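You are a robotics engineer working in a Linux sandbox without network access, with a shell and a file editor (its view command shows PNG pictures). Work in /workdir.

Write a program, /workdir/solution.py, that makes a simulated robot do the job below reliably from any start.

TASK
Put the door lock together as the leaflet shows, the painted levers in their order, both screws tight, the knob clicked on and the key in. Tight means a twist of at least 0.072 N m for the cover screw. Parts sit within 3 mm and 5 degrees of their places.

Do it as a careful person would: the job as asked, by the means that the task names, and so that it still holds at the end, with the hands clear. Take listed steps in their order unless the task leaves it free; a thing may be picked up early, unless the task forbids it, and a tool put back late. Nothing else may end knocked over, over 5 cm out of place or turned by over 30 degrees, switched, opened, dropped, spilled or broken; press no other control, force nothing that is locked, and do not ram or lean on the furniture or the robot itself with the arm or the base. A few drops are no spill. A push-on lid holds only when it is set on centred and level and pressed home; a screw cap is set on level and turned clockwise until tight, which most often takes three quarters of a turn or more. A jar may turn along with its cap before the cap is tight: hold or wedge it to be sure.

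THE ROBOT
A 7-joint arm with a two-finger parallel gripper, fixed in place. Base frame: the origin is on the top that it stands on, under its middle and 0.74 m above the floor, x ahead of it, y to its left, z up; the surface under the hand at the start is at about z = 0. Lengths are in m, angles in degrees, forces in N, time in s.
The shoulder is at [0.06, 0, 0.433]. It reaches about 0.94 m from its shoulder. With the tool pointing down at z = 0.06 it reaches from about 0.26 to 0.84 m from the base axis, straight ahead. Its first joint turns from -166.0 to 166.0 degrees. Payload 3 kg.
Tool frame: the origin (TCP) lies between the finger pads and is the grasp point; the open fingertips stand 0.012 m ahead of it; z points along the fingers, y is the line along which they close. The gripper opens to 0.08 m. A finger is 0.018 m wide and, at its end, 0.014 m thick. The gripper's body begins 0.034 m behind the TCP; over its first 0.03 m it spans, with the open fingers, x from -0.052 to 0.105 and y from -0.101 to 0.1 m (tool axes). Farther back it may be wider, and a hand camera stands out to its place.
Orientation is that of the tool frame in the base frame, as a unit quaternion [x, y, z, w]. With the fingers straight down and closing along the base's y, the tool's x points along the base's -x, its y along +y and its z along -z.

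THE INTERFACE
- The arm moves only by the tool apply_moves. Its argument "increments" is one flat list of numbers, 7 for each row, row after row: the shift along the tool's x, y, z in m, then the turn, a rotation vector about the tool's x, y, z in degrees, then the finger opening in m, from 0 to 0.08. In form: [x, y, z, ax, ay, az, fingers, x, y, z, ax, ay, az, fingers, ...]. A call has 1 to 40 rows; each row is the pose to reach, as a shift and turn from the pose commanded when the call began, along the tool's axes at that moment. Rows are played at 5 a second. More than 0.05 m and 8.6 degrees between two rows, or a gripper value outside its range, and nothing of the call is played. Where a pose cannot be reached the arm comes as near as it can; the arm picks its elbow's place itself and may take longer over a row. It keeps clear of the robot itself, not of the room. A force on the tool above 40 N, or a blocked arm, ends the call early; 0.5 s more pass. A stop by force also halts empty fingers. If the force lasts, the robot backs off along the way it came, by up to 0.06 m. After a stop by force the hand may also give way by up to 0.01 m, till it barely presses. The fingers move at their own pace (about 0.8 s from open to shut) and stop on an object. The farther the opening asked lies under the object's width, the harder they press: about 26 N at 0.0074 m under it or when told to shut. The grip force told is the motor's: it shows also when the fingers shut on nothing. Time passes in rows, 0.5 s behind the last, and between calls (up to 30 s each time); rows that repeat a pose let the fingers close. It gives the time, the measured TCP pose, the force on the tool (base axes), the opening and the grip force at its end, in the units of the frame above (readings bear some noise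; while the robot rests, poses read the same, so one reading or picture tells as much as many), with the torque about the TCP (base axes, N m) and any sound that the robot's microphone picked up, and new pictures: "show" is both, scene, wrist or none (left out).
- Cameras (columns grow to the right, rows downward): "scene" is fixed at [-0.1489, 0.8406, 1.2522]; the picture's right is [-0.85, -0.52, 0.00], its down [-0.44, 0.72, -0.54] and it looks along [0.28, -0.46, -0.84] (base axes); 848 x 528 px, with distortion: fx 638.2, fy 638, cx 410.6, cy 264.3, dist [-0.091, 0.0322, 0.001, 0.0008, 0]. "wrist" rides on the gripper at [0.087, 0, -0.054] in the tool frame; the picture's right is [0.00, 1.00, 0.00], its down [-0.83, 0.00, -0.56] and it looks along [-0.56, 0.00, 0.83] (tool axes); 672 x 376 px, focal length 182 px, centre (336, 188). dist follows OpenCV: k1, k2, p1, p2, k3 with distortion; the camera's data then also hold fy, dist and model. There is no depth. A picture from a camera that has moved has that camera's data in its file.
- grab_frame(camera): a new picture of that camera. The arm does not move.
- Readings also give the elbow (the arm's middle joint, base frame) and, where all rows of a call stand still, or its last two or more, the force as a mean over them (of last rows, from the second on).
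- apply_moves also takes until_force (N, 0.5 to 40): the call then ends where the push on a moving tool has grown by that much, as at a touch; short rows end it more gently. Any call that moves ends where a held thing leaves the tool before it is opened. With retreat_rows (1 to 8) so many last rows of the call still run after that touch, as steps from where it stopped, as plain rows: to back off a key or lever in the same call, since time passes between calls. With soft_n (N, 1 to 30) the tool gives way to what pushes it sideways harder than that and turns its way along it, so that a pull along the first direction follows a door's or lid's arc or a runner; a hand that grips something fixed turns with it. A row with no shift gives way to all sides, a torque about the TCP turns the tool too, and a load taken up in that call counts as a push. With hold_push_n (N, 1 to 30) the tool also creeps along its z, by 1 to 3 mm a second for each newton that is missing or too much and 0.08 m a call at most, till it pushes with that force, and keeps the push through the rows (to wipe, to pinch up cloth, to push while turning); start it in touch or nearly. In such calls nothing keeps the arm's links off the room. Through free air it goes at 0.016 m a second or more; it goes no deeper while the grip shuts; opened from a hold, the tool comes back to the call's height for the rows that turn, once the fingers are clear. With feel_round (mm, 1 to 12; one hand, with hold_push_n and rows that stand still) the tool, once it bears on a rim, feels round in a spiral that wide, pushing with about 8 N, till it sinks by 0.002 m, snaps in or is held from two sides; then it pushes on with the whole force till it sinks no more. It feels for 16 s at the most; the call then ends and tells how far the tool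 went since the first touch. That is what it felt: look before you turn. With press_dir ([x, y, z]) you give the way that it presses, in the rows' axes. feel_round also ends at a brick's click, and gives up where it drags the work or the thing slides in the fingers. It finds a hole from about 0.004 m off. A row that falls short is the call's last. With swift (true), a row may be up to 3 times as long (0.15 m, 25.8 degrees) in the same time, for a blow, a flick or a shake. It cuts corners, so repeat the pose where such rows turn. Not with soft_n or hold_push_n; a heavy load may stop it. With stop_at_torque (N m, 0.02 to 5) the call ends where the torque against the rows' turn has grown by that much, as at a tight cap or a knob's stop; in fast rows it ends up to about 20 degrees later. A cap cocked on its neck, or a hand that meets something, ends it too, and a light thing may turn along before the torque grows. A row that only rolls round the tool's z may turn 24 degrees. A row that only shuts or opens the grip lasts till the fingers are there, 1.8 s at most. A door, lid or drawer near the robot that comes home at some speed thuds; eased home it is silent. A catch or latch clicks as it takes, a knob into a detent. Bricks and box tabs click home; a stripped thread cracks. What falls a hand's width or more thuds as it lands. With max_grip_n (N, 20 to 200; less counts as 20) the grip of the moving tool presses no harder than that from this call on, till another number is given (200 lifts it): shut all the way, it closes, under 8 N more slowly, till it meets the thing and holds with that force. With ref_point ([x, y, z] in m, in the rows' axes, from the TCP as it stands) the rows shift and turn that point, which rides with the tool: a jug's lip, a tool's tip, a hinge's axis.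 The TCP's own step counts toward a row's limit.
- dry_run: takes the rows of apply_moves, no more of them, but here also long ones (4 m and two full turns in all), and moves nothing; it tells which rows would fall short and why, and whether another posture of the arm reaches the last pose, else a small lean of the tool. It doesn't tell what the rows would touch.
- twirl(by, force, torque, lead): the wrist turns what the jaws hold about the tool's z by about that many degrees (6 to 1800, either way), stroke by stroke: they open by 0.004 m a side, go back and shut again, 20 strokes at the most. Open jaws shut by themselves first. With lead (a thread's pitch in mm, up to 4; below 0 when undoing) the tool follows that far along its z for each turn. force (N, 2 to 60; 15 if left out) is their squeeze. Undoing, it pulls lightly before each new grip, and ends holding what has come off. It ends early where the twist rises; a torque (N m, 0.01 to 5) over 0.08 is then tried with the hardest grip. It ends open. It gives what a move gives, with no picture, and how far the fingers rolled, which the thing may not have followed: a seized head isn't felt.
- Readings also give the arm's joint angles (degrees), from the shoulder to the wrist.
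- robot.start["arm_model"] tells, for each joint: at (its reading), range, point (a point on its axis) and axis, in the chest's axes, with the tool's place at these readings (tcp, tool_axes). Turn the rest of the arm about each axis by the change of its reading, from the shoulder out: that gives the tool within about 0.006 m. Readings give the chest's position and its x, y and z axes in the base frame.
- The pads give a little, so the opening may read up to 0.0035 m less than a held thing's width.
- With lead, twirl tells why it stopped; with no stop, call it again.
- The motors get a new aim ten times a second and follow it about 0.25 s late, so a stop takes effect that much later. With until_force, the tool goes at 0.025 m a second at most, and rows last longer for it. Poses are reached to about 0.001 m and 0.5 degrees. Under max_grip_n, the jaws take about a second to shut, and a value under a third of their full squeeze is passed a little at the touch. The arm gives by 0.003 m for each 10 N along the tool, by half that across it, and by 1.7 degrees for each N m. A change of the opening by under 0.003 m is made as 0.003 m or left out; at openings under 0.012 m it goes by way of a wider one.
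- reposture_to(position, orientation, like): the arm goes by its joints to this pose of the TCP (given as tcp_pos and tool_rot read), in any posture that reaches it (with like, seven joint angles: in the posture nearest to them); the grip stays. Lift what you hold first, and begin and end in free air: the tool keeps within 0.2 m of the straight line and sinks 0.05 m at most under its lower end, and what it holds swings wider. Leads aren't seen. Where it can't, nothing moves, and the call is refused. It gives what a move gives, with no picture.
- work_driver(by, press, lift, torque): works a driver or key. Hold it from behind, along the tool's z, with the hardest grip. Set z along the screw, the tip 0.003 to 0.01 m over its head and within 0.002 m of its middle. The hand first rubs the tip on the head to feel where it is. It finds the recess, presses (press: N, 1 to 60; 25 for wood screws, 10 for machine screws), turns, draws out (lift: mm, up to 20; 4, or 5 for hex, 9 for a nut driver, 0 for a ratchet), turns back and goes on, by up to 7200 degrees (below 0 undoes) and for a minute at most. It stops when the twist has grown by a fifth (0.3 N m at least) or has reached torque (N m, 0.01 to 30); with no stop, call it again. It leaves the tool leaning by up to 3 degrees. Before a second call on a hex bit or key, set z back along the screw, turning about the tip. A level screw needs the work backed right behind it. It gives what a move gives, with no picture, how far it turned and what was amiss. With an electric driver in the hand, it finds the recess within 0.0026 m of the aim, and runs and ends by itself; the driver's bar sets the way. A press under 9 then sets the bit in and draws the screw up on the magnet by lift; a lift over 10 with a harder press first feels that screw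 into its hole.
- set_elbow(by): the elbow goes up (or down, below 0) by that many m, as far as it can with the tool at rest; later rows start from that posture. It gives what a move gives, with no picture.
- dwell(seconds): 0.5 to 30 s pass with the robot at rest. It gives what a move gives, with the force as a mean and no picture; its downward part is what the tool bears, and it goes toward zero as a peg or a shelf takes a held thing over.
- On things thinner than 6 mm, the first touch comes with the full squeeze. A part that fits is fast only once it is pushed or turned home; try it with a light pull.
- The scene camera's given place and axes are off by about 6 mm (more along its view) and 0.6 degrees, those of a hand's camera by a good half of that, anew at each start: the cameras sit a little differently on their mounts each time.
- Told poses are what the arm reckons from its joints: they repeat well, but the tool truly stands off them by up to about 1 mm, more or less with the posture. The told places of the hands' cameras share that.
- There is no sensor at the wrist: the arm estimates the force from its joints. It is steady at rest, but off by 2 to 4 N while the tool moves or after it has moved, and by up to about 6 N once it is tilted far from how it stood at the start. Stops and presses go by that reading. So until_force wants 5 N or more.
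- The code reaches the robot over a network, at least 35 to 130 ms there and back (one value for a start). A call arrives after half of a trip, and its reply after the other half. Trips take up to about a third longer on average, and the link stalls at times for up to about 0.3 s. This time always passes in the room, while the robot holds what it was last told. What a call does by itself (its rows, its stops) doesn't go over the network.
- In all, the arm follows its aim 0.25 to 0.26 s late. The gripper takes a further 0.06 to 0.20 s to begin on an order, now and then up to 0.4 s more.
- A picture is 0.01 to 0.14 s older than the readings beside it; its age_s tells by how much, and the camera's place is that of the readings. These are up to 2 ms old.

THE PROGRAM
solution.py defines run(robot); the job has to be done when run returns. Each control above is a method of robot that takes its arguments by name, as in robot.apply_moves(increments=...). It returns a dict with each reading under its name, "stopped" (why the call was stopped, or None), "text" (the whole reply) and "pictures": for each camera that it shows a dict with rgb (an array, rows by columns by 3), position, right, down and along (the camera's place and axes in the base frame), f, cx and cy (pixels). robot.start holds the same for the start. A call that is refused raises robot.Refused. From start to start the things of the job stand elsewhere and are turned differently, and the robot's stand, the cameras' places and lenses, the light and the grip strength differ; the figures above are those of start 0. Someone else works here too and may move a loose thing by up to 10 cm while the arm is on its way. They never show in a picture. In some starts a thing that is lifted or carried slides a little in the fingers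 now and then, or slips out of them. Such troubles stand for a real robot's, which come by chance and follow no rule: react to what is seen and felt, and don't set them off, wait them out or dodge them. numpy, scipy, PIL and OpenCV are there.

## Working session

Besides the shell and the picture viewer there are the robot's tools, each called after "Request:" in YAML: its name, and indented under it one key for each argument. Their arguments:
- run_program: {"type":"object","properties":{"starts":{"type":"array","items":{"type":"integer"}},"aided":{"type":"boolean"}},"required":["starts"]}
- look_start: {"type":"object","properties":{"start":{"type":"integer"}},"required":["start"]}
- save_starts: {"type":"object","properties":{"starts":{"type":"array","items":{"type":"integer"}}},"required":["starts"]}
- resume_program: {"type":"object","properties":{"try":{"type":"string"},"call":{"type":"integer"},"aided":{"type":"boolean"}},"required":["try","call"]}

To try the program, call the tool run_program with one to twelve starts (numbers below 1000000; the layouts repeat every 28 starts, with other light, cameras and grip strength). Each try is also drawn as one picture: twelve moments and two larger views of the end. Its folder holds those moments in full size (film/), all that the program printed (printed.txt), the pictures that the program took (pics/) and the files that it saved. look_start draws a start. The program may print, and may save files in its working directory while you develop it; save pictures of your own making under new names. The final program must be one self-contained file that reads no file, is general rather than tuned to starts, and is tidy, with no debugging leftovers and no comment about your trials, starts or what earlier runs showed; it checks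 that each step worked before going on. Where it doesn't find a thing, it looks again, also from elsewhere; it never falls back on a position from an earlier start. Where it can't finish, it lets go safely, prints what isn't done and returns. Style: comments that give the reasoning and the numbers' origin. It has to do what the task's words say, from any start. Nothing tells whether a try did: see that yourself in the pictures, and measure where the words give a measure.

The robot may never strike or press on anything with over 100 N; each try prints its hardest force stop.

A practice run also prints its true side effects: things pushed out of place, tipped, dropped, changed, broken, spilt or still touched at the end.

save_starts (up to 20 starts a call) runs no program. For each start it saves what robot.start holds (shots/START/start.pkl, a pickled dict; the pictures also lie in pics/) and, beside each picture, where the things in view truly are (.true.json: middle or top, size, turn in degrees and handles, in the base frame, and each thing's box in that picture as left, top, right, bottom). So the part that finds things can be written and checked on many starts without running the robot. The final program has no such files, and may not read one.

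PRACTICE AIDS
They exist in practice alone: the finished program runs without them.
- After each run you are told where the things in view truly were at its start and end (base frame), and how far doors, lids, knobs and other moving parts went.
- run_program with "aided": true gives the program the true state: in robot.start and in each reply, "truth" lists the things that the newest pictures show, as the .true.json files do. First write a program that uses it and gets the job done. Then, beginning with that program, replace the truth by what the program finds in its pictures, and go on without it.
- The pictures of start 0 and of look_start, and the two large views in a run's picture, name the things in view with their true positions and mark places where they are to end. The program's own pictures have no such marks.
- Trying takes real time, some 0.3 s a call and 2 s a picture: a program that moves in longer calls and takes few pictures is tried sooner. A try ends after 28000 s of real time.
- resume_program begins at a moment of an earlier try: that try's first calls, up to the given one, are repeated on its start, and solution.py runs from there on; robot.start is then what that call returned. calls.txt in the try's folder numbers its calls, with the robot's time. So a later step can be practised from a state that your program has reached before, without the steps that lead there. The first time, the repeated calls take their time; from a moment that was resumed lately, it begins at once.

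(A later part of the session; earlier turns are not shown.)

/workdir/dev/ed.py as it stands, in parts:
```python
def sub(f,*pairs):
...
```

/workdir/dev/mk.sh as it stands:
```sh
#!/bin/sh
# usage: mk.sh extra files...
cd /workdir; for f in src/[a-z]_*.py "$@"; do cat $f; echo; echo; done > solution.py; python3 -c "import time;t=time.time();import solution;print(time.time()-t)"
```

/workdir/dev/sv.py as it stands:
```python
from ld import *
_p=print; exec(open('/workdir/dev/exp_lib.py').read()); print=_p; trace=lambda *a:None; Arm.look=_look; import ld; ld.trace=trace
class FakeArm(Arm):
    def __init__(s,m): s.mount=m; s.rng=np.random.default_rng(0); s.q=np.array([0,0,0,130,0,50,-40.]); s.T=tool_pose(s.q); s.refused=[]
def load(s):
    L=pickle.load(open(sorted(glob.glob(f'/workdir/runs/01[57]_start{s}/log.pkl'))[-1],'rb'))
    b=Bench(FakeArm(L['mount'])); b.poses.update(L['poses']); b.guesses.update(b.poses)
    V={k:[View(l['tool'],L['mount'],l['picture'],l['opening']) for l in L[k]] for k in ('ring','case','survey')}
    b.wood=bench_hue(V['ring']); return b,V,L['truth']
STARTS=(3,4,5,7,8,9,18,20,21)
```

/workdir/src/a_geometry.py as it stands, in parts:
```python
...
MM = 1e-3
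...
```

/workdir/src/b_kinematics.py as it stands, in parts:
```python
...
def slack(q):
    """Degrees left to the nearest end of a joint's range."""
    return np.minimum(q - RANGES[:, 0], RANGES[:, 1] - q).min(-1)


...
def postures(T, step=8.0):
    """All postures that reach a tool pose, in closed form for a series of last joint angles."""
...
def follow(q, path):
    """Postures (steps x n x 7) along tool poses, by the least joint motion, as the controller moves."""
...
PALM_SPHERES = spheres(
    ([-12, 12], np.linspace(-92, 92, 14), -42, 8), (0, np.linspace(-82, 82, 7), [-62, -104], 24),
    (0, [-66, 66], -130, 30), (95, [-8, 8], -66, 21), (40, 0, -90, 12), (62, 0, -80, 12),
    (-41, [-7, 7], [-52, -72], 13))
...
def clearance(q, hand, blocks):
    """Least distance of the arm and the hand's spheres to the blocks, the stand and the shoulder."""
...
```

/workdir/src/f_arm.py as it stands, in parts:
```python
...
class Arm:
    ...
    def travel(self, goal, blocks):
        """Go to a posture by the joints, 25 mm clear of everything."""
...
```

```bash
cd /workdir; cat src/d_parts.py src/e_view.py
```

```text
# ----------------------------------------------------------------------------
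# The things of the job, measured from close pictures (mm). Each stands on z = 0
# of its frame and is turned as it sits in the case: x toward the keep, y toward
# the snib.
# ----------------------------------------------------------------------------

BOARD, FLOOR, RIM = 22, 25, 45
SPINDLE_AXIS, KEY_AXIS, PIVOT = (14, 16), (5, -42), (-46, -14)
KEY_BOW = 59.7
POSTS = ((-62, 18), (60, 16))
COVER_HOLES = ((POSTS[0], 3.1), (POSTS[1], 3.1), (SPINDLE_AXIS, 7.7), ((5, -46.5), 13))


def ring(outer, inner, z0, z1, x=0, y=0):
    return prism(circle(outer, x, y), z0, z1, [circle(inner, x, y)])


def case_solids():
    walls = [(-80, -77, -65, 65), (-77, 80, -65, -62), (-77, 21.6, 62, 65), (42.4, 80, 62, 65),
             (77, 80, -62, -30), (77, 80, 2, 31), (77, 80, 53, 62)]
    ribs = [(-24, -12, -3.5, -0.3), (-24, -12, -27.7, -24.5), (-33.8, -30.7, -22, -6), (-33, -13, 31.6, 34.5),
            (-33, -13, 49.5, 52.4), (28, 40, 34.5, 37.5), (28, 40, 46.5, 49.5)]
    return ([box(-104.4, 127.6, -91.6, 91.6, 0, BOARD), box(-80, 80, -65, 65, BOARD, FLOOR),
             box(80, 115.5, -71.3, 71.3, BOARD, FLOOR), box(16, 48, 65, 78, BOARD, FLOOR),
             box(-46.5, -42, 34.5, 49.5, FLOOR, 39),
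             ring(11, 7.3, FLOOR, 28, *SPINDLE_AXIS), ring(5.5, 3.5, FLOOR, 28, *KEY_AXIS),
             lathe([(7.5, FLOOR), (7.5, 29)], *PIVOT), lathe([(3.5, 29), (3.5, 41.8), (1.8, RIM)], *PIVOT)]
            + [box(*wall, FLOOR, RIM) for wall in walls] + [box(*rib, FLOOR, 28.8) for rib in ribs]
            + [ring(6.5, 2.8, FLOOR, RIM, *post) for post in POSTS]
            + [lathe([(3, FLOOR), (3, 38.5), (1.6, 41)], 101, y) for y in (-63, 63)]
            + [lathe([(4.5, BOARD), (4.5, 23.5)], x, y) for x in (-94, 117.3) for y in (-81.4, 81.4)])


def lever(colour, belly):
    """A lever about its pivot hole; the five differ in how far the belly bulges."""
    outline = [(-10, -7), (-7, -10), (22.5, -10), (35, -belly), (65, -belly), (74.5, -12), (92, -12), (92, 12),
               (10, 12), (-7, 10), (-10, 7)]
    return Thing(colour, [prism(outline, 0, 2.4, [circle(4.1), rectangle(60, 68, -7.2, 7.2), rectangle(72, 80, -4.3, 4.3)]),
                          mark(rectangle(8, 56, -9.2, 11), 2.4)], ((9, -9, 2.4), (55, 9, 2.4)))


def knob_solids():
    rings = ((20, 11.6, 26), (25.9, 16.1, 30), (27, 16.5, 40.4), (24.5, 13.4, 44), (18.1, 10, 47.7))
    return [lathe([(11, 0), (11, 26)]), loft([level(circle(1) * [a, b], z) for a, b, z in rings])]


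UPRIGHT, LEAFLET_LEAN = np.eye(3), rot(0, 60)
HALVES, QUARTERS, ALL_ROUND = (rot(2, np.arange(0, 360, step)) for step in (180, 90, 15))
SCREW = Thing('steel', [lathe([(2.3, 0), (2.3, 11.7)]), lathe([(4.3, 11.7), (4.3, 14.1), (3.3, 15.5)])],
              spacing=1, spins=2, twins=ALL_ROUND)
THINGS = {
    'stand': Thing('grey', [box(*PLATE), lathe([(112, 0), (112, 70)], sides=40)], None, UPRIGHT, 4),
    'case': Thing('grey', case_solids(), ((-75, -60, 25), (112, 60, 27)), UPRIGHT),
    'leaflet': Thing('grey', [box(-210, 210, 0, 305, -1, 0)], ((-208, 2, 0), (208, 303, 0)), LEAFLET_LEAN, 4),
    'drivers': Thing('green', [box(-95, 95, -35, 35, 0, 70), box(23, 63, -20, 20, 110, 224),
                               lathe([(14, 100), (14, 196)], -40.5, 0)], ((25, -17, 130), (60, 17, 224)), UPRIGHT, 4),
    'rack': Thing('wood', [box(-130, 130, -128, 128, 0, 6)]
                  + [box(x - 4, x + 4, -119, 119, 6, 14.8) for x in (-102, -42, 40, 100)], None, UPRIGHT, 4),
    'pin block': Thing('wood', [box(-79, 79, -20, 20, 0, 22.6)], None, UPRIGHT, 2),
    'cover': Thing('grey', [prism(rectangle(-80, 80, -65, 65), 0, 2.5,
                                  [circle(3.1, *POSTS[0]), circle(3.1, *POSTS[1]), circle(7.7, *SPINDLE_AXIS)]),
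                            box(-57.2, -18.1, -33, -21, 2.5, 12.5), lathe([(13.8, 2.5), (13.8, 8.5)], 5, -46.5),
                            mark(circle(4, *KEY_AXIS), 8.5), mark(rectangle(2.4, 7.6, -55.7, -45), 8.5)]),
    'keep': Thing('grey', [box(-15.4, 15.4, -71, 71, 21, 23.3), box(12.6, 15.4, -71, 71, 0, 21),
                           box(-15.4, 12.6, -71, -55, 0, 21), box(-15.4, 12.6, 55, 71, 0, 21)]),
    'red lever': lever('red', 13.4), 'blue lever': lever('blue', 15.3), 'green lever': lever('green', 14.3),
    'orange lever': lever('orange', 16.2), 'yellow lever': lever('yellow', 17.2),
    'latch bolt': Thing('grey', [box(-50.5, -43.4, -12, 10.6, 0, 15), box(-43.4, 12.7, -2, 6, 0, 13), moved(
        prism([(12.7, 0), (50.3, 0), (50.3, 2.8), (37.8, 17), (12.7, 17)], -12, 8), rot(0, 90))]),
    'deadbolt': Thing('brass', [box(-62, 26.8, -9.8, 9.8, 0, 3.1), box(26.8, 62.1, -14.8, 14.8, 0, 15.9),
                                lathe([(3, 3), (3, 15.8), (1.6, 19)], -2, 0)]),
    'knob': Thing('brass', knob_solids(), twins=HALVES),
    'rose': Thing('brass', [lathe([(20, 0), (20, 7.5), (17.3, 10)], sides=32), mark(circle(6.1), 10)],
                  spins=2, twins=ALL_ROUND),
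    'snib': Thing('brass', [box(-14, 14, 2.3, 12.3, 0, 19), box(-9.3, 9.3, -3.2, 2.3, 0, 14),
                            box(-8, 8, -12.3, -3.2, 0, 14)]),
    'follower': Thing('brass', [lathe([(6.8, 0), (6.8, 3.5)]), lathe([(10, 3.5), (10, 16.5)]),
                                box(-9, -2.2, 4, 20.5, 4, 14.6),
                                prism(circle(6.8), 16.5, 22.5, [rectangle(-4.3, 4.3, -4.3, 4.3)])]),
    'key': Thing('steel', [moved(prism(circle(13, 0, KEY_BOW), -2.2, 2.2, [circle(5.6, 0, 62.4)]), rot(2, 90) @ rot(0, 90)),
                          lathe([(2.9, 0), (2.9, 48)]), box(-1.3, 1.3, -12.8, -2, 5, 18.2)]),
    'spindle': Thing('steel', [box(-4, 4, -4, 4, 0, 56)], twins=np.r_[QUARTERS, QUARTERS @ rot(0, 180)]),
    'spring': Thing('striped', [moved(lathe([(6.6, -17.2), (6.6, 17.2)]), rot(1, 90))], spins=0, twins=HALVES,
                    coils=[moved(lathe([(6.7, x), (6.7, x + 2)]), rot(1, 90)) for x in (-12, -1, 10)]),
    'first screw': SCREW, 'second screw': SCREW,
}
# ----------------------------------------------------------------------------
# Pictures, and fitting shapes to their edges
# ----------------------------------------------------------------------------

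def camera_pose(picture):
    axes = np.array([picture['right'], picture['down'], picture['along']]).T
    return pose(picture['position'], Rotation.from_matrix(axes).as_matrix())


def sample(image, pixels):
    """Image values between the pixels, at (rows x columns x 2) places."""
    return cv2.remap(image, pixels.astype(np.float32), None, cv2.INTER_LINEAR,
                     borderMode=cv2.BORDER_REPLICATE).astype(np.float32)


def finger_poses(tool, opening):
    return [tool @ at(yaw=yaw) @ pose(Y * opening / 2) for yaw in (0, 180)]


# The hand camera in the tool frame, as the pictures' data tell it.
TOLD_MOUNT = camera_pose({'position': (0.08667, 0, -0.053), 'right': Y, 'down': (-0.827, 0, -0.5622),
                          'along': (-0.5622, 0, 0.827)})
PAD = Shape([loft([level(rectangle(-8.8, 8.8, 1.1, 8.6), -5.8), level(rectangle(-8.8, 8.8, 1.1, 9.6), 9.2)])], 1)
FINGER_HULLS = [grid([-9, 9], [0, 14.5], [-6, 12]) * MM,
                np.r_[grid([-9, 9], [5, 14.5], [-6]), grid([-10.5, 10.5], [5, 27], [-26, -36])] * MM]


class View:
    def __init__(self, tool, mount, picture, opening):
        self.tool, self.rgb, self.opening = tool, picture['rgb'], opening
        self.f, self.centre = picture['f'], np.array([picture['cx'], picture['cy']]) - 0.5
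        self.smooth = cv2.GaussianBlur(self.rgb, (0, 0), 0.5)
        self.remount(mount)

    def remount(self, mount):
        """Place the camera, and mask the fingers and the hand's body, which begins at row 324."""
        self.T, clear = self.tool @ mount, np.zeros(self.rgb.shape[:2], np.uint8)
        clear[1:324, 1:-1] = 1
        for finger in finger_poses(self.tool, self.opening):
            for hull in FINGER_HULLS:
                cv2.fillConvexPoly(clear, cv2.convexHull(self.project(carry(finger, hull)).round().astype(np.int32)), 0)
        self.clear = cv2.erode(clear, None, iterations=2) > 0

    @property
    def eye(self):
        return self.T[:3, 3]

    def project(self, points):
        local = (points - self.eye) @ self.T[:3, :3]
        return local[..., :2] * (self.f / np.maximum(local[..., 2:], 1e-3)) + self.centre

    def shows(self, pixels):
        rows, columns = self.clear.shape
        u, v = np.moveaxis(np.clip(pixels + 0.5, 0, [columns - 1, rows - 1]).astype(int), -1, 0)
        return self.clear[v, u]

    def edge_points(self, shape, T, others=()):
        """Which of a shape's edge points this picture shows, past other things (shape, pose)."""
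        shown = shape.visible(spot(inv(T), self.eye))
        shown = shown[self.shows(self.project(carry(T, shape.points[shown])))]
        for other, place in others:
            points = carry(T, shape.points[shown])
            behind = shadowed(self.eye, points, [block(place, other.low / MM, other.high / MM)])
            if behind.any():
                behind[behind] = other.hides(spot(inv(place), self.eye), carry(inv(place), points[behind]))
                shown = shown[~behind]
        return shown

    def nearest_edges(self, pixels, normals, reach):
        """For each pixel, the way along its normal to the likeliest edge, and how plain that is (0 to 1)."""
        offsets = np.arange(-reach - 1.5, reach + 1.6, 0.5)
        line = pixels[:, None] + offsets[:, None] * normals[:, None]
        along = normals[:, None, ::-1] * [1, -1]
        colours = sum(sample(self.smooth, line + k * along) for k in (-1, 0, 1)) / 3
        slope = length(colours[:, 2:] - colours[:, :-2])
        contrast = slope / (length(colours[:, 1:-1]) + 60)
        peak = (slope[:, 1:-1] >= slope[:, :-2]) & (slope[:, 1:-1] > slope[:, 2:])
        plain = peak * np.clip((contrast[:, 1:-1] - 0.012) / 0.05, 0, None)
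        best = (np.sqrt(plain) * np.exp(-(offsets[2:-2] / reach) ** 2)).argmax(1)
        n = np.arange(len(pixels))
        before, top, after = slope[n, best], slope[n, best + 1], slope[n, best + 2]
        fine = 0.25 * (after - before) / np.maximum(2 * top - before - after, 1e-3)
        return offsets[best + 2] + np.clip(fine, -0.25, 0.25), np.minimum(plain[n, best], 1)


class Match:
    """A shape's edge points paired with the edges of one picture."""

    def __init__(self, view, shape, T, shown, reach):
        self.points = carry(T, shape.points[shown])
        pixels = view.project(self.points)
        steps = view.project(self.points + shape.steps[shown] @ T[:3, :3].T) - pixels
        normals = unit(steps)[:, ::-1] * [1, -1]
        self.errors, plain = view.nearest_edges(pixels, normals, reach)
        self.extent = np.minimum(length(steps), 3) / 2
        self.weights = self.extent * plain / (1 + (self.errors / (0.35 * reach)) ** 2) ** 2
        self.support = self.extent * plain * np.exp(-self.errors ** 2)
        self.slopes = np.stack([((view.project(self.points + 0.01 * MM * axis) - pixels) * normals).sum(1) * 100
                                for axis in np.eye(3)], 1)

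    def jacobian(self, frame):
        """Pixels per mm and degree of a motion along and about the frame's axes."""
        arms = (self.points - frame[:3, 3]) / MM
        return np.c_[self.slopes @ frame[:3, :3], np.radians(np.cross(arms, self.slopes) @ frame[:3, :3])]


def fit(shape, T, views, spread, frame=None, others=(), reach=4.0):
    """Lay a shape's edges on those of the pictures; gives the pose and the share of edges found.

    The spread (mm and degrees, along and about the frame's axes) tells how far off the first pose may be.
    """
    frame = pose(spot(T, shape.middle)) if frame is None else frame
    start, motion, stiffness, found = inv(frame) @ T, np.zeros(6), 2 / np.square(spread), 0.0
    for step, span in enumerate(np.geomspace(reach, 1.2, 9)):
        if step % 4 == 0:
            shown = [view.edge_points(shape, T, others) for view in views]
        matches = [Match(view, shape, T, points, span) for view, points in zip(views, shown) if len(points) > 3]
        H, g = np.diag(stiffness), -stiffness * motion
        for match in matches:
            J = match.jacobian(frame)
            H, g = H + J.T * match.weights @ J, g + J.T * match.weights @ match.errors
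        motion += np.linalg.solve(H, g)
        T = frame @ nudge(motion) @ start
        found = sum(match.support.sum() for match in matches) / (sum(match.extent.sum() for match in matches) + 3)
    return T, found


def mount_from_pads(views):
    """The camera's mount, shifted so that the dark finger pads lie on their pictures (to about 1 mm)."""
    shifts, total = grid(np.arange(-11, 12), np.arange(-11, 12), np.arange(-20, 21)) @ TOLD_MOUNT[:3, :3].T * MM, 0
    for view in views:
        light = np.log(view.smooth.sum(-1, dtype=np.float32) + 30)
        for T in finger_poses(view.tool, view.opening):
            rim = PAD.points[PAD.visible(spot(inv(T), view.eye))][::3] - PAD.middle
            inner, outer = (sample(light, view.project(carry(T, PAD.middle + scale * rim)
                                                       - (shifts @ view.tool[:3, :3].T)[:, None]))
                            for scale in (0.87, 1.13))
            total += np.clip(outer - inner, -0.4, 0.4).sum(1)
    return pose(shifts[total.argmax()]) @ TOLD_MOUNT


def calibrate(views, mount, case):
    """Fit the camera's mount and the case's pose together; gives both, and the share of the case's edges found.

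    The case fixes how the camera is turned, the finger pads where it sits. Each picture
    may also be shifted by a few tenths of a mm, as the arm's reckoning varies with its posture.
    """
    stiffness = 1 / np.r_[2, 2, 2, 0.5, 0.5, 0.5, 5, 5, 1, 0.1, 0.1, 2, np.full(3 * len(views), 0.35)] ** 2
    total, shape = np.zeros(len(stiffness)), THINGS['case']
    # The edges of the walls run a few mm apart, and a fit can lock onto the wrong ones: it is begun from nine places.
    starts = pose(grid([-5, 0, 5], [-5, 0, 5], [-case[2, 3] / MM]) * MM) @ case
    case, _ = max((fit(shape, T, views, [5, 5, 1, 0.1, 0.1, 2]) for T in starts), key=second)
    for reach in np.geomspace(5, 1.2, 12):
        H, g = np.diag(stiffness), -stiffness * total
        for view, own in zip(views, np.arange(12, len(total)).reshape(-1, 3)):
            view.remount(mount)
            T = pose(total[own] * MM) @ case
            match = Match(view, shape, T, view.edge_points(shape, T), reach)
            terms = [(match, np.c_[-match.jacobian(view.T), match.jacobian(T), match.slopes], np.r_[:12, own])]
            for T in finger_poses(view.tool, view.opening):
                shown = PAD.visible(spot(inv(T), view.eye))
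                match = Match(view, PAD, T, shown[PAD.points[shown, 1] > 1.5 * MM], min(reach, 3))
                terms.append((match, -match.jacobian(view.T), np.r_[:6]))
            for match, J, columns in terms:
                H[np.ix_(columns, columns)] += J.T * match.weights @ J
                g[columns] += J.T * match.weights @ match.errors
        step = np.linalg.solve(H, g)
        total, mount, case = total + step, mount @ nudge(step[:6]), case @ nudge(step[6:12])
    return mount, case, fit(shape, case, views, [0.1] * 6, reach=1.2)[1]
```

```bash
cd /workdir; cat src/g_search.py; cat dev/pl.py dev/smoke.py; python3 -c "import pyflakes" ; python3 -c "import pylint"
```

```text
# ----------------------------------------------------------------------------
# Searching pictures for a thing whose pose is not known
# ----------------------------------------------------------------------------

COLOURS = ('grey', 'brass', 'red', 'blue', 'yellow', 'green', 'orange', 'wood', 'striped', 'steel')

# Drawings, lettering and coils look like small parts, so all edges within these outlines are left out.
PATTERNED = {'leaflet': grid(np.linspace(-216, 216, 20), np.linspace(-6, 311, 15), [0]) * MM,
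           'cover': grid([-56, -21], [-53, -42], [2.5]) * MM, 'spring': 1.08 * THINGS['spring'].corners}


def hues(rgb):
    """log(red / green) and log(green / blue): the same in light and shade."""
    logs = np.log(cv2.GaussianBlur(rgb.astype(np.float32), (0, 0), 0.7) + 10)
    return logs[..., :2] - logs[..., 1:]


def stripes(rgb):
    """How strongly light and dark alternate all over a patch of 5 x 5 pixels, as on a spring's coils."""
    light, patch = np.log(rgb.sum(-1, dtype=np.float32) + 60), np.ones((5, 5))
    ripple = cv2.morphologyEx(light, cv2.MORPH_CLOSE, patch) - cv2.morphologyEx(light, cv2.MORPH_OPEN, patch)
    return cv2.morphologyEx(ripple, cv2.MORPH_OPEN, patch)


def stands_out(rgb, wood):
    """Where a small grey part can be told from its ground: on wood, or lighter or warmer than the cover's paint."""
    ground = cv2.medianBlur(rgb, 61)
    red, _, blue = np.moveaxis(np.log((cv2.GaussianBlur(rgb, (0, 0), 0.7) + 10.0) / (ground + 10.0)), -1, 0)
    return ((hues(ground) - wood).sum(-1) > -0.22) | (red > 0.15) | (red - blue > 0.1)


def bench_hue(views):
    """The hue of the wooden bench. Colours are told against it, which takes out the camera's cast."""
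    found = np.concatenate([hues(view.rgb)[view.clear][::20] for view in views])
    return np.median(found[np.abs(found.sum(1) - 0.6) < 0.3], 0)


class Evidence:
    """A picture's colour classes, and its sharp edges as far as no known thing accounts for them."""

    def __init__(self, view, wood):
        self.view = view
        a, b = np.moveaxis(hues(view.rgb) - wood, -1, 0)
        glare = (view.smooth[..., 0] > 240) & (view.smooth[..., 1] > 228)
        grey = (a + b < -0.22) & (a > -0.6) & (b > -0.62)
        classes = (grey, (b > 0.21) & (np.abs(a) < 0.35) | glare, (a > 0.33) & (b < 0.08), (a < -0.42) & (b < -0.58),
                   (b > 0.35) & (a < 0.1) & (a > -0.35), (a < -0.55) & (b > -0.3), (a > 0.1) & (b > 0.13), ~grey,
                   stripes(view.rgb) > 0.12, grey & stands_out(view.rgb, wood))
        self.colours = sum(found.ravel().astype(np.uint16) << bit for bit, found in enumerate(classes))

        # An edge's direction is kept as a complex number of twice its angle,
        # so that clutter, which runs every way, adds up to nothing.
        image = cv2.GaussianBlur(view.rgb.astype(np.float32), (0, 0), 0.6)
        slopes = cv2.Sobel(image, -1, 1, 0, scale=1 / 8) + 1j * cv2.Sobel(image, -1, 0, 1, scale=1 / 8)
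        doubled = (slopes * slopes).sum(-1) + 1e-6
        strength, across = np.sqrt(np.abs(doubled)), np.sqrt(doubled / np.abs(doubled))
        pixels, step = np.stack(np.indices(strength.shape)[::-1], -1), np.stack([across.real, across.imag], -1)
        ridge = (strength >= sample(strength, pixels + step)) & (strength > sample(strength, pixels - step))
        plain = ridge * view.clear * np.clip((strength / (length(image) + 60) - 0.018) / 0.03, 0, 1)
        self.pixels = np.flatnonzero(plain)
        self.edges = (plain * across * across).ravel()[self.pixels].astype(np.complex64)
        self.owners, self.unrest = {}, None

    def forget(self, name):
        if self.owners.pop(name, np.False_).any():
            self.unrest = None

    def explain(self, name, T, others):
        """Put the edges along a thing's own down to that thing."""
        thing, drawn = THINGS[name], np.zeros(self.view.clear.shape, np.uint8)
        if self.view.shows(self.view.project(carry(T, thing.points[::7]))).any():
            shown = self.view.edge_points(thing, T, others)
            ends = thing.points[shown, None] + thing.steps[shown, None] * np.array([[-0.5], [0.5]])
            cv2.polylines(drawn, self.view.project(carry(T, ends)).round().astype(np.int32), False, 1, 3)
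        if name in PATTERNED:
            rim = carry(T, PATTERNED[name])
            rim = rim[carry(inv(self.view.T), rim)[:, 2] > 0.02]
            if len(rim):
                cv2.fillConvexPoly(drawn, cv2.convexHull(self.view.project(rim).astype(np.int32)), 1)
        if drawn.any():
            self.owners[name], self.unrest = drawn.ravel()[self.pixels] > 0, None

    def busy(self, least):
        """The pixels next to open edges of that strength."""
        if self.unrest is None:
            self.unrest = (100 * np.abs(self.open_edges(2))).astype(np.uint8)
        return self.unrest >= 100 * least

    def open_edges(self, blur):
        free = ~np.any([np.zeros(len(self.pixels), bool), *self.owners.values()], 0)
        image = np.zeros(self.view.clear.shape + (2,), np.float32)
        image.view(np.complex64).ravel()[self.pixels[free]] = self.edges[free] * (2.5 * blur)
        return cv2.GaussianBlur(image, (0, 0), blur).view(np.complex64).ravel()

    def index(self, x, y, z):
        """Pixel numbers for camera coordinates, and whether the picture shows them."""
        (rows, columns), scale = self.view.clear.shape, self.view.f / np.maximum(z, 1e-3)
        u = np.clip(x * scale + columns / 2, 0, columns - 1).astype(np.int32)
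        pixels = np.clip(y * scale + rows / 2, 0, rows - 1).astype(np.int32) * columns + u
        return pixels, self.view.clear.ravel()[pixels]

    def has(self, colour, pixels):
        return (self.colours[pixels] >> COLOURS.index(colour)) & 1


class Search:
    """Poses are drawn at random through pixels of the thing's colour; the best are then varied and sifted."""

    def __init__(self, bench, name):
        self.thing, self.evidence, self.rng = THINGS[name], bench.evidence, bench.rng
        self.others, self.blocks = bench.others(name), bench.blocks(name) + STAND
        # Key and spindle stand in holes of the pin block, which its outline leaves out.
        self.solids = bench.blocks(name, 'pin block') + STAND
        # The two screws are alike, and the one must not be taken for the other as well.
        self.solids += [around(spot(T, thing.middle), 11) for thing, T in self.others if thing is self.thing]
        # Small parts also lie on the cover, where that is level.
        cover = bench.poses.get('cover')
        self.cover = cover if self.thing.colour == 'steel' and cover is not None and tilt_of(cover) < 2 else None

    def view_weights(self, points):
        """How much each picture counts for a point: the five nearest that show it."""
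        weights = np.zeros((len(self.evidence), len(points)), np.float32)
        for weight, picture in zip(weights, self.evidence):
            view = picture.view
            shown = np.flatnonzero(view.shows(view.project(points)))
            weight[shown] = ~shadowed(view.eye, points[shown], self.blocks) / length(points[shown] - view.eye)
        weights[weights < np.sort(weights, 0)[-5:][0]] = 0
        return weights / (weights.sum(0) + 1)

    def ground(self, eyes, rays):
        """Height of the flat ground that each sight line ends on: the bench or the cover."""
        if self.cover is None:
            return np.zeros(len(rays))
        top = spot(self.cover, 2.5 * MM * Z)[2]
        ends = carry(inv(self.cover), eyes + rays * (eyes[..., 2:] - top))
        return top * (np.abs(ends) < THINGS['cover'].high).all(1)

    def sight_lines(self, area):
        """Rays through pixels of the right colour next to open edges."""
        lines = []
        height = min((self.thing.rests[0] @ self.thing.tops[2].mean(0))[2], 0.02 if self.thing.loose else 1)
        for picture in self.evidence:
            view = picture.view
            pixels = np.flatnonzero(picture.busy(0.12))
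            pixels = self.rng.permutation(pixels[picture.has(self.thing.colour, pixels) > 0])[:len(pixels) // 3 + 300]
            v, u = np.divmod(pixels, view.clear.shape[1])
            rays = np.c_[(np.c_[u, v] - view.centre) / view.f, np.ones(len(u))] @ view.T[:3, :3].T
            rays = rays[unit(rays)[:, 2] < -0.25]
            rays /= -rays[:, 2:]
            ends = view.eye + rays * (view.eye[2] - height - self.ground(view.eye, rays))[:, None]
            inside = gap(ends[:, None], 0, [area]) < 0
            rays, ends = rays[inside], ends[inside]
            lines.append(np.c_[np.tile(view.eye, (len(rays), 1)), rays, ends])
        # Busy spots are thinned out, so that they do not crowd out a small part.
        lines = np.concatenate(lines)
        _, cell, crowd = np.unique(np.floor(lines[:, 6:8] / 0.01) @ [1, 1000], return_inverse=True, return_counts=True)
        return lines[self.rng.random(len(lines)) < 25 / crowd[cell], :6]

    def guesses(self, lines, count):
        """Poses that put a point of the thing on a sight line: at rest on the ground, or raised and free to tilt."""
        thing, rng = self.thing, self.rng
        lines, rest = lines[rng.integers(len(lines), size=count)], rng.integers(len(thing.rests), size=count)
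        free = thing.loose & (rng.random(count) < 0.6)
        R = rot(2, rng.uniform(0, 360, count)) @ thing.rests[rest]
        anchors = np.einsum('nij,nj->ni', R, thing.swatches(thing.rests, 48)[rest, rng.integers(48, size=count)])
        height = anchors[:, 2] - thing.foot(pose(R=thing.rests))[rest]
        height += np.where(free, rng.triangular(0, 12, 62, count) * MM, self.ground(lines[:, :3], lines[:, 3:]))
        points = lines[:, :3] + lines[:, 3:] * (lines[:, 2] - height)[:, None]
        return pose(points - anchors, R), points, free

    def scores(self, poses, weights, samples, swatches, blur):
        """Agreement in edges (up to about 1) plus agreement in colour (up to 0.5)."""
        thing, total = self.thing, np.zeros(len(poses))
        points, steps, left, right, sharp = (a[:samples].T.astype(np.float32) for a in thing.samples)
        tops = thing.swatches(poses, swatches).transpose(0, 2, 1).astype(np.float32)
        for weight, picture in zip(weights, self.evidence):
            seen = np.flatnonzero(weight)
            edges = picture.open_edges(blur) if len(seen) else None
            for some in (seen[start:start + 1000] for start in range(0, len(seen), 1000)):
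                local = (inv(picture.view.T) @ poses[some]).astype(np.float32)
                R, shift = local[:, :3, :3].transpose(1, 0, 2), local[:, :3, 3:].transpose(1, 0, 2)
                eyes = -(R * shift).sum(0)
                a, b = eyes @ left > (points * left).sum(0), eyes @ right > (points * right).sum(0)
                (x, y, z), (dx, dy, dz) = R @ points + shift, R @ steps
                pixels, shown = picture.index(x, y, z)
                due = (a != b) | a & (sharp > 0)
                du, dv, edge = dx * z - x * dz, dy * z - y * dz, edges[pixels]
                agree = (edge.real * (dv * dv - du * du) - 2 * edge.imag * du * dv) / (du * du + dv * dv + 1e-9)
                shown &= due
                score = (np.clip(agree, -0.3, 1) * shown).sum(1) / (0.6 * shown.sum(1) + 0.4 * due.sum(1) + 2)
                pixels, shown = picture.index(*((local[:, :3, :3] @ tops[some]).transpose(1, 0, 2) + shift))
                score += 0.5 * (picture.has(thing.colour, pixels) * shown).sum(1) / (0.6 * shown.sum(1) + 0.4 * swatches)
                total[some] += weight[some] * score
        return total

    def oddness(self, poses):
        """A deduction for poses that sink into something, float, or are not the right way up."""
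        thing = self.thing
        if not thing.loose:
            return np.zeros(len(poses))
        sunk = (gap(carry(poses, thing.inner[:12])[..., None, :], 0, self.solids, 0.0) < -1.5 * MM).mean(1)
        points = carry(poses, thing.samples[0][:120])
        floating = np.minimum(gap(points, 0, self.blocks, 15 * MM), thing.foot(poses))
        # Undersides are plainer than tops, and so match too easily.
        overturned = np.interp(tilt_of(poses), [0, 60, 130, 170], [0, 0.05, 0.05, 0.17]) * (thing.spins != 0)
        return (0.5 * sunk + 0.1 * np.clip(self.depth_in_cover(points) - 1.2, 0, 3)
                + 0.02 * np.maximum(floating / MM - 2.5, 0) + overturned)

    def depth_in_cover(self, points):
        """How many mm the lowest of the points is under the top of the cover, other than in one of its holes."""
        if self.cover is None:
            return 0
        points = carry(inv(self.cover), points) / MM
        closed = (np.abs(points[..., :2]) < THINGS['cover'].high[:2] / MM - 2).all(-1)
        for centre, radius in COVER_HOLES:
            closed &= length(points[..., :2] - centre) > radius + 1
        return ((2.5 - points[..., 2]) * closed).max(-1)

    def varied(self, poses, free, size):
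        """The poses, each moved by about so many mm; now and then turned half round, as parts look alike that way."""
        thing, count = self.thing, len(poses)
        half, ground = (thing.high - thing.low) / 2 / MM, thing.foot(poses)
        motion = self.rng.normal(size=(count, 6)) * size * self.rng.uniform(0.2, 1, (count, 1))
        motion[:, 3:] = np.degrees(motion[:, 3:] / np.sqrt(half @ half - half * half + 25))
        motion *= self.rng.random((count, 6)) < 0.7
        spin = np.degrees(motion[:, 2] * MM / thing.radius) * ~free + 180 * (self.rng.random(count) < 0.06)
        motion[~free, 2:] = 0
        flipped = thing.loose & (self.rng.random(count) < 0.1)
        motion[flipped, 3:] = 180 * np.eye(3)[self.rng.integers(3, size=flipped.sum())]
        # Where one end of a thing fits already, it has to swing about that end.
        pivots = np.where((flipped | (np.abs(spin) > 90))[:, None], thing.middle, self.rng.choice(thing.inner, count))
        poses = pose((poses @ pose(pivots))[:, :3, 3] + motion[:, :3] * MM,
                     rot(2, spin) @ poses[:, :3, :3] @ turn(motion[:, 3:])) @ pose(-pivots)
        foot = thing.foot(poses)
        poses[:, 2, 3] -= np.where(free, np.minimum(foot, 0), foot - ground)
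        return poses

    def distinct(self, poses, scores, count):
        """The best poses, leaving out those that nearly repeat a better one."""
        order = np.argsort(-scores)[:count * 8]
        marks = carry(poses[order], self.thing.samples[0][:6])
        kept, open_ = [], np.ones(len(order), bool)
        while open_.any() and len(kept) < count:
            kept.append(open_.argmax())
            open_ &= length(marks - marks[kept[-1]]).mean(1) > 2 * MM + 0.08 * self.thing.radius
        return order[kept]

    def votes(self, points, weights):
        """For each point, how well the pictures agree on the thing's colour and an open edge there."""
        votes = np.full(len(points), 1e-3)
        for weight, picture in zip(weights, self.evidence):
            if weight.any():
                pixels = picture.index(*carry(inv(picture.view.T), points).T)[0]
                votes += weight * picture.has(self.thing.colour, pixels) * picture.busy(0.08)[pixels]
        return votes ** 3

    def sites(self, area, count):
        """Small areas round the spots where most is left unexplained."""
        lines, found = self.sight_lines(area), []
        if len(lines):
            points = self.guesses(lines, 20000)[1]
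            votes = self.votes(points, self.view_weights(points))
            points = self.rng.choice(points, 1000, p=votes / votes.sum())
            apart = length(points[:, None] - points)
            crowd = (apart < 15 * MM).sum(1)
            while crowd.any() and len(found) < count:
                found.append(around(points[crowd.argmax()], 50))
                crowd = crowd * (apart[crowd.argmax()] > 50 * MM)
        return found

    def run(self, area):
        """Likely poses within an area, the best first."""
        lines, count = self.sight_lines(area), 30000 if area.half[0] > 0.15 else 10000
        if not len(lines):
            return []
        poses, points, free = self.guesses(lines, count)
        weights = self.view_weights(points)
        votes = self.votes(points, weights)
        kept = self.rng.choice(count, count // 2, p=votes / votes.sum())
        poses = pose(points[kept], rot(2, self.rng.uniform(0, 360, len(kept)))) @ pose(-points[kept]) @ poses[kept]
        weights, free = weights[:, kept], free[kept]
        size = 2 + 0.15 * self.thing.radius / MM
        blur = float(np.clip(size / 5, 1.2, 3.5))
        scores = self.scores(poses, weights, 48, 16, blur)
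        kept = np.argsort(-scores)[:1200]
        poses, weights, free = poses[kept], weights[:, kept], free[kept]
        scores = scores[kept] - 0.4 * self.oddness(poses)
        for step, keep in enumerate((250, 180, 120, 80, 55, 40, 28, 20, 14, 10, 8, 8)):
            kept, brood = self.distinct(poses, scores, keep), 8 + 2 * step
            poses, weights, free = poses[kept], weights[:, kept], free[kept]
            if step in (3, 7):
                weights = self.view_weights(carry(poses, self.thing.swatches(poses, 6)).reshape(-1, 3))
                weights = weights.reshape(len(weights), -1, 6).sum(-1)
                weights[weights < np.sort(weights, 0)[-5:][0]] = 0
                weights /= np.maximum(weights.sum(0), 3)
            family = np.repeat(np.arange(len(poses)), brood)
            young = self.varied(poses[family], free[family], max(size * 0.76 ** step, 0.8))
            young[::brood] = poses
            scores = self.scores(young, weights[:, family], 70 + 20 * step, 24 + 2 * step, max(blur * 0.88 ** step, 1))
            best = scores.reshape(-1, brood).argmax(1) + np.arange(len(poses)) * brood
            poses, scores = young[best], scores[best] - self.oddness(young[best]) * min(0.4 + 0.15 * step, 1)
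        return [poses[i] for i in self.distinct(poses, scores, 4)]

    def settled(self, T):
        """A small part set on what is under it: the pictures tell its height to a few mm only."""
        heights = np.arange(6, -4.1, -0.25)
        touching = gap(carry(raised(T, heights), self.thing.corners), 0, self.blocks) < 0.1 * MM
        return raised(T, heights[touching.argmax()]) if touching.argmax() else None

    def loneness(self, T, weights):
        """A screw shows few clear edges. What else tells it is that it is a spot of steel with none round it."""
        halo = spot(T, SCREW.middle) + level(circle(14), 0) * MM
        shares = [picture.has('steel', picture.index(*carry(inv(picture.view.T), halo).T)[0]).mean() for picture in self.evidence]
        return 0.22 - 0.9 * (shares @ weights)[0]

    def judge(self, T):
        """Fit a pose finely; gives its merit (about 1 if it is right, under 0.7 if not) and the pose."""
        thing = self.thing
        weights = self.view_weights(carry(T, thing.swatches(T, 8))).sum(1)
        weights[weights < np.sort(weights)[-5:][0]] = 0
        views = [picture.view for picture, weight in zip(self.evidence, weights) if weight]
        spread = [3, 3, 3, 6, 6, 6] if thing.loose else [5, 5, 0.5, 0.1, 0.1, 3]
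        T, found = fit(thing, T, views, spread, others=self.others, reach=3)
        rest = self.settled(thing.levelled(T)) if thing.radius < 19 * MM else None
        if rest is not None:
            rest, rest_found = fit(thing, rest, views, [3, 3, 0.01, 0.01, 0.01, 3], others=self.others, reach=3)
            T, found = (rest, rest_found) if rest_found > 0.7 * found else (T, found)
        weights = weights[:, None] / max(weights.sum(), 1e-6)
        score = self.scores(T[None], weights, 300, 48, 1)[0] + (self.loneness(T, weights) if thing is SCREW else 0)
        return (0.6 if len(views) > 1 else 0.3) * (score + found) - self.oddness(thing.upright_twin(T)[None])[0], T
# plan chain from real states: pl.py RUN:start:n:name
from why2 import *
import tp
for a,b,n in cases(sys.argv[1:]):
    o=[]; t=time.time(); tp.VERB=True
    for k in range(7):
        if advance(b,n,[],o) is not False: break
    print(a,'%.0fs'%(time.time()-t),'; '.join(o),flush=True)
from sv import *
class Fake:
    class Refused(Exception): pass
    def __init__(s): s.q=np.array([0,0,0,130,0,50,-40.]); s.T=tool_pose(s.q); s.w=.08; s.clock=0; s.n=0; s.pics=0; s.start=s.reply(); s.shut=0
    def reply(s,**k): s.n+=1; return {'stopped':None,'text':'heard: snap','joint angles':s.q,'ft_force':[0,0,0],'tcp_pos':s.T[:3,3],'tool_rot':Rotation.from_matrix(s.T[:3,:3]).as_quat(),'gripper_width':s.w,'grip_force':0,'clock':s.clock,'pictures':{'wrist':dict(rgb=np.zeros((376,672,3),np.uint8),f=182,cx=336,cy=188,position=(s.T@TOLD_MOUNT)[:3,3],right=(s.T@TOLD_MOUNT)[:3,0],down=(s.T@TOLD_MOUNT)[:3,1],along=(s.T@TOLD_MOUNT)[:3,2])},**k}
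    def apply_moves(s,increments,**k):
        r=np.reshape(increments,(-1,7)); assert len(r)<=40; P=s.T@pose(r[:,:3],turn(r[:,3:6])); D=inv(np.r_[[s.T],P[:-1]])@P
        assert length(D[:,:3,3]).max()<.05 and length(turn_of(D)).max()<8.6
        s.q=follow([s.q],P[::-4][::-1])[-1,0]; s.T=P[-1]; s.w=r[-1,6] or s.shut; s.clock+=.5+.2*len(r); s.pics+='show' in k; return s.reply()
    def reposture_to(s,position,orientation,like): s.q=np.array(like); s.T=tool_pose(s.q); s.clock+=2; return s.reply()
    def dry_run(s,increments): return {'text':''}
    def twirl(s,**k): s.T=raised(s.T,-1); return s.reply(stopped='torque asked')
for st in map(int,sys.argv[1:]):
    R=Fake(); j=Job(R); b=j.bench; b.poses=pickle.load(open(f'poses/{st}.pkl','rb')); b.guesses=dict(b.poses); b.wood=np.zeros(2); b.unknown_height=60; t=time.time()
    j.get_bearings=lambda:None; rng=np.random.default_rng(0)
    ld.fit=lambda S,T,*a,**k:(T,.8 if rng.random()>.02 else .5)
    def seek(n,*a):
        b.merits[n]=1
        if n in b.guesses: T=b.guesses[n]; b.note(n,T if tilt_of(T)>20 or 'screw' not in n else pose(T[:3,3]))
        return n in b.poses
    b.seek=seek; b.weigh=lambda v:None; b.review=lambda n:None
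    def take(n,p,e): R.shut=p.width; Hand.take(j.hand,n,p,e)
    def drag(n,p): R.shut=p.width; Hand.slide(j.hand,n,p)
    j.hand.take=take; j.hand.slide=drag
    try: j.assemble()
    except Setback as e: print(e); j.free_hand()
    print(st,'calls',R.n,'pics',R.pics,'sim %d cpu %d'%(R.clock,time.time()-t))
Traceback (most recent call last):
  File "<string>", line 1, in <module>
    import pyflakes
ModuleNotFoundError: No module named 'pyflakes'
Traceback (most recent call last):
  File "<string>", line 1, in <module>
    import pylint
ModuleNotFoundError: No module named 'pylint'
```

```bash
cd /workdir/dev; cat ed.py; cp -r ../src ../src_bak6; cat > e1.py <<'EOF'
from ed import sub
sub('f',
("        q = postures(path[0])\n        q = q[slack(q) > 2]", "    def travel(self"),
'''        every = postures(path[0])
        every = every[slack(every) > 2]
        every = every[np.argsort(self.strain(every) + 0.3 * np.abs(every - self.q).sum(1))]
        for q in (every[start:start + 24] for start in range(0, len(every), 24)):
            q = np.concatenate([[q], *([follow(q, path[1:])] if len(path) > 1 else [])])
            room = clearance(q, PALM_SPHERES[:0], blocks).min(0)
            strain = self.strain(q).max(0) + 5 * np.maximum(30 - room / MM, 0)
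            good = (room > 6 * MM) & (slack(q).min(0) > 2) & (clearance(q, PALM_SPHERES, []).min(0) > 2 * MM)
            if good.any():
                best = np.where(good, strain + 0.3 * np.abs(q[-1] - self.q).sum(1), np.inf).argmin()
                return q[-1, best], strain[best]
        return None

''')
EOF
python3 e1.py; sed -n '/def posture_for/,/def reposture/p' ../src/f_arm.py; ./mk.sh; head -5 ../runs/025_start128/calls.txt; ls ../runs/025_start128/pics | head; cat ../runs/025_start128/pics/$(ls ../runs/025_start128/pics | grep json | sed -n 5p)
```

```text
def sub(f,*pairs):
    f='/workdir/src/'+[g for g in __import__('os').listdir('/workdir/src') if g.startswith(f+'_')][0]; s=open(f).read()
    for a,b in zip(pairs[::2],pairs[1::2]):
        if isinstance(a,tuple):
            assert s.count(a[0])==1,(s.count(a[0]),a); i=s.index(a[0]); j=s.index(a[1],i) if a[1] else len(s); s=s[:i]+b+s[j:]
        else:
            assert s.count(a)==1,(s.count(a),a); s=s.replace(a,b)
    open(f,'w').write(s)
    def posture_for(self, path, blocks):
        """The best posture at the end of a path from which the arm can follow it back, and its strain; or None."""
        every = postures(path[0])
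        every = every[slack(every) > 2]
        every = every[np.argsort(self.strain(every) + 0.3 * np.abs(every - self.q).sum(1))]
        for q in (every[start:start + 24] for start in range(0, len(every), 24)):
            q = np.concatenate([[q], *([follow(q, path[1:])] if len(path) > 1 else [])])
            room = clearance(q, PALM_SPHERES[:0], blocks).min(0)
            strain = self.strain(q).max(0) + 5 * np.maximum(30 - room / MM, 0)
            good = (room > 6 * MM) & (slack(q).min(0) > 2) & (clearance(q, PALM_SPHERES, []).min(0) > 2 * MM)
            if good.any():
                best = np.where(good, strain + 0.3 * np.abs(q[-1] - self.q).sum(1), np.inf).argmin()
                return q[-1, best], strain[best]
        return None

    def travel(self, goal, blocks):
        """Go to a posture by the joints, 25 mm clear of everything."""
        route = plan_route(self.q, goal, self.outline(), blocks, 25 * MM, self.rng)
        if route is None:
            self.refused.append(goal)
            raise NoWay('there is no free way for the arm')
        for a, b in zip(route, route[1:]):
            count = int(np.abs((b - a) * [1, 1, 1, 1, 1, 1, 0.3]).max() / 60) + 1
            for q in np.linspace(a, b, count + 1)[1:]:
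                if not self.reposture(q):
                    self.refused.append(goal)
                    raise NoWay('the arm refused a move')

    def reposture(self, q, halvings=2):
1.4163320064544678
1 1.2 s apply_moves
2 3.3 s reposture_to
3 5.5 s apply_moves
4 6.4 s apply_moves
5 8.5 s reposture_to
000_scene.json
000_scene.png
000_wrist.json
000_wrist.png
005_wrist.json
005_wrist.png
008_wrist.json
008_wrist.png
012_wrist.json
012_wrist.png
{"position": [0.3571, 0.1672, 0.407], "right": [-0.4193, 0.9079, 0.0008], "down": [0.8273, 0.3817, 0.4122], "along": [0.3739, 0.1734, -0.9112], "f": 181.7, "cx": 336.0, "cy": 188.0, "age_s": 0.027}
```

```bash
cd /workdir/dev; (timeout -s INT 150 python3 pl.py 025:128:1020:key 025:133:1299:key 025:128:1119:key 2>&1 | cut -c1-300 | tail -20) & (timeout -s INT 150 python3 tp.py 14 16 3 2>&1 | cut -c1-600 | tail -12); wait; cd /workdir; awk 'length>120' src/*.py | grep -v 'trace(' | wc -l;  awk 'length>124' src/*.py | grep -v 'trace(' | wc -l
```

```text
Traceback (most recent call last):
  File "/workdir/dev/pl.py", line 7, in <module>
    if advance(b,n,[],o) is not False: break
       ~~~~~~~^^^^^^^^^^
  File "/workdir/dev/tp.py", line 11, in advance
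    P=Planner(b,n,res); st=STEPS[n]
  File "/workdir/src/j_plans.py", line 83, in __init__
    self.T, self.blocks = bench.guesses[name], bench.blocks(name) + STAND
                          ~~~~~~~~~~~~~^^^^^^
KeyError: 'key'
14 16s [orange by blue l]slide orange [ 40. -40.] p30 o38; slide blue l [ 140. -160.] p26 o41
16 9s [knob by snib]park; [second on cover]park; slide cover [ -20. -170.] p-26 o49; key c60 w4+14 p45/45
3 16s slide second [-70. -90.] p0 o26; park second c91 w16+14 p15/15 t81>80
20
6
```

```bash
cd /workdir; awk 'length>120 {print substr(FILENAME,5,1) ":" FNR ":" length ": " $0}' src/*.py | grep -v 'trace('
```

```text
b:87:122:             q = q + np.degrees(J @ np.linalg.solve(np.swapaxes(J, 1, 2) @ J + 1e-5 * np.eye(6), error[..., None]))[..., 0]
c:140:122:     def __init__(self, colour, solids, coloured=None, stance=None, spacing=1.5, spins=None, twins=(np.eye(3),), coils=()):
d:38:124:     return Thing(colour, [prism(outline, 0, 2.4, [circle(4.1), rectangle(60, 68, -7.2, 7.2), rectangle(72, 80, -4.3, 4.3)]),
d:80:124:     'key': Thing('steel', [moved(prism(circle(13, 0, KEY_BOW), -2.2, 2.2, [circle(5.6, 0, 62.4)]), rot(2, 90) @ rot(0, 90)),
g:192:121:                 score += 0.5 * (picture.has(thing.colour, pixels) * shown).sum(1) / (0.6 * shown.sum(1) + 0.4 * swatches)
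g:313:130:         shares = [picture.has('steel', picture.index(*carry(inv(picture.view.T), halo).T)[0]).mean() for picture in self.evidence]
h:149:125:         """A standing key's bit is hidden in the keyhole or in the pin block's slot, but each takes it one way round only."""
j:82:121:         self.bench, self.arm, self.name, self.thing, self.reserved = bench, bench.arm, name, THINGS[name], list(reserved)
j:145:123:         return [Place(0, T, step.drop, True) for T in self.bench.poses['case'] @ step.seat @ step.aside @ self.thing.twins]
j:164:122:             # On one of its sides, the latch bolt offers no hold for rolling it over. It can be stood on its tail instead.
j:278:125:         barred = met(self.fixed[1:], 5 * MM) | (carry(inv(self.bench.frame()) @ pose(shifts), points)[..., 1].min(1) < -0.56)
j:294:122:         costs = 0.5 * trouble + 40 * length(shifts) + sum((25 if other in SCREWS else 12) * hits[other] for other in hits)
j:296:123:         return [(costs[i], shifts[i], [other for other in hits if hits[other][i]]) for i in np.argsort(costs) if useful[i]]
k:68:122:         """Bring the open fingers to the part. Gives the part's pose, as seen on the way, and the tool's that suits it."""
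k:95:127:         """The opening reads up to 3.5 mm under a part's width. In a makeshift grasp the part may turn, and so get narrower."""
k:139:123:         """Slide a part along the bench. The cover, the heaviest, takes about 5 N; more means that it has met something."""
k:159:127:         """The share of the held part's edges found. Those that run the way of a slide fit anyway, so they count for little."""
k:229:125:             self.enter(setting.posture, [raised(setting.place.T @ inv(self.hold), setting.drop), tool_pose(setting.posture)])
k:327:122:             # A part that keeps stopping short, well past the first rim, may have slid unseen. It is let go and looked at.
l:32:121:             views += bench.look_over(spread_over(bench.workplace(300), 0.06), 0.5, 2) if known else bench.ring_of_views()
```

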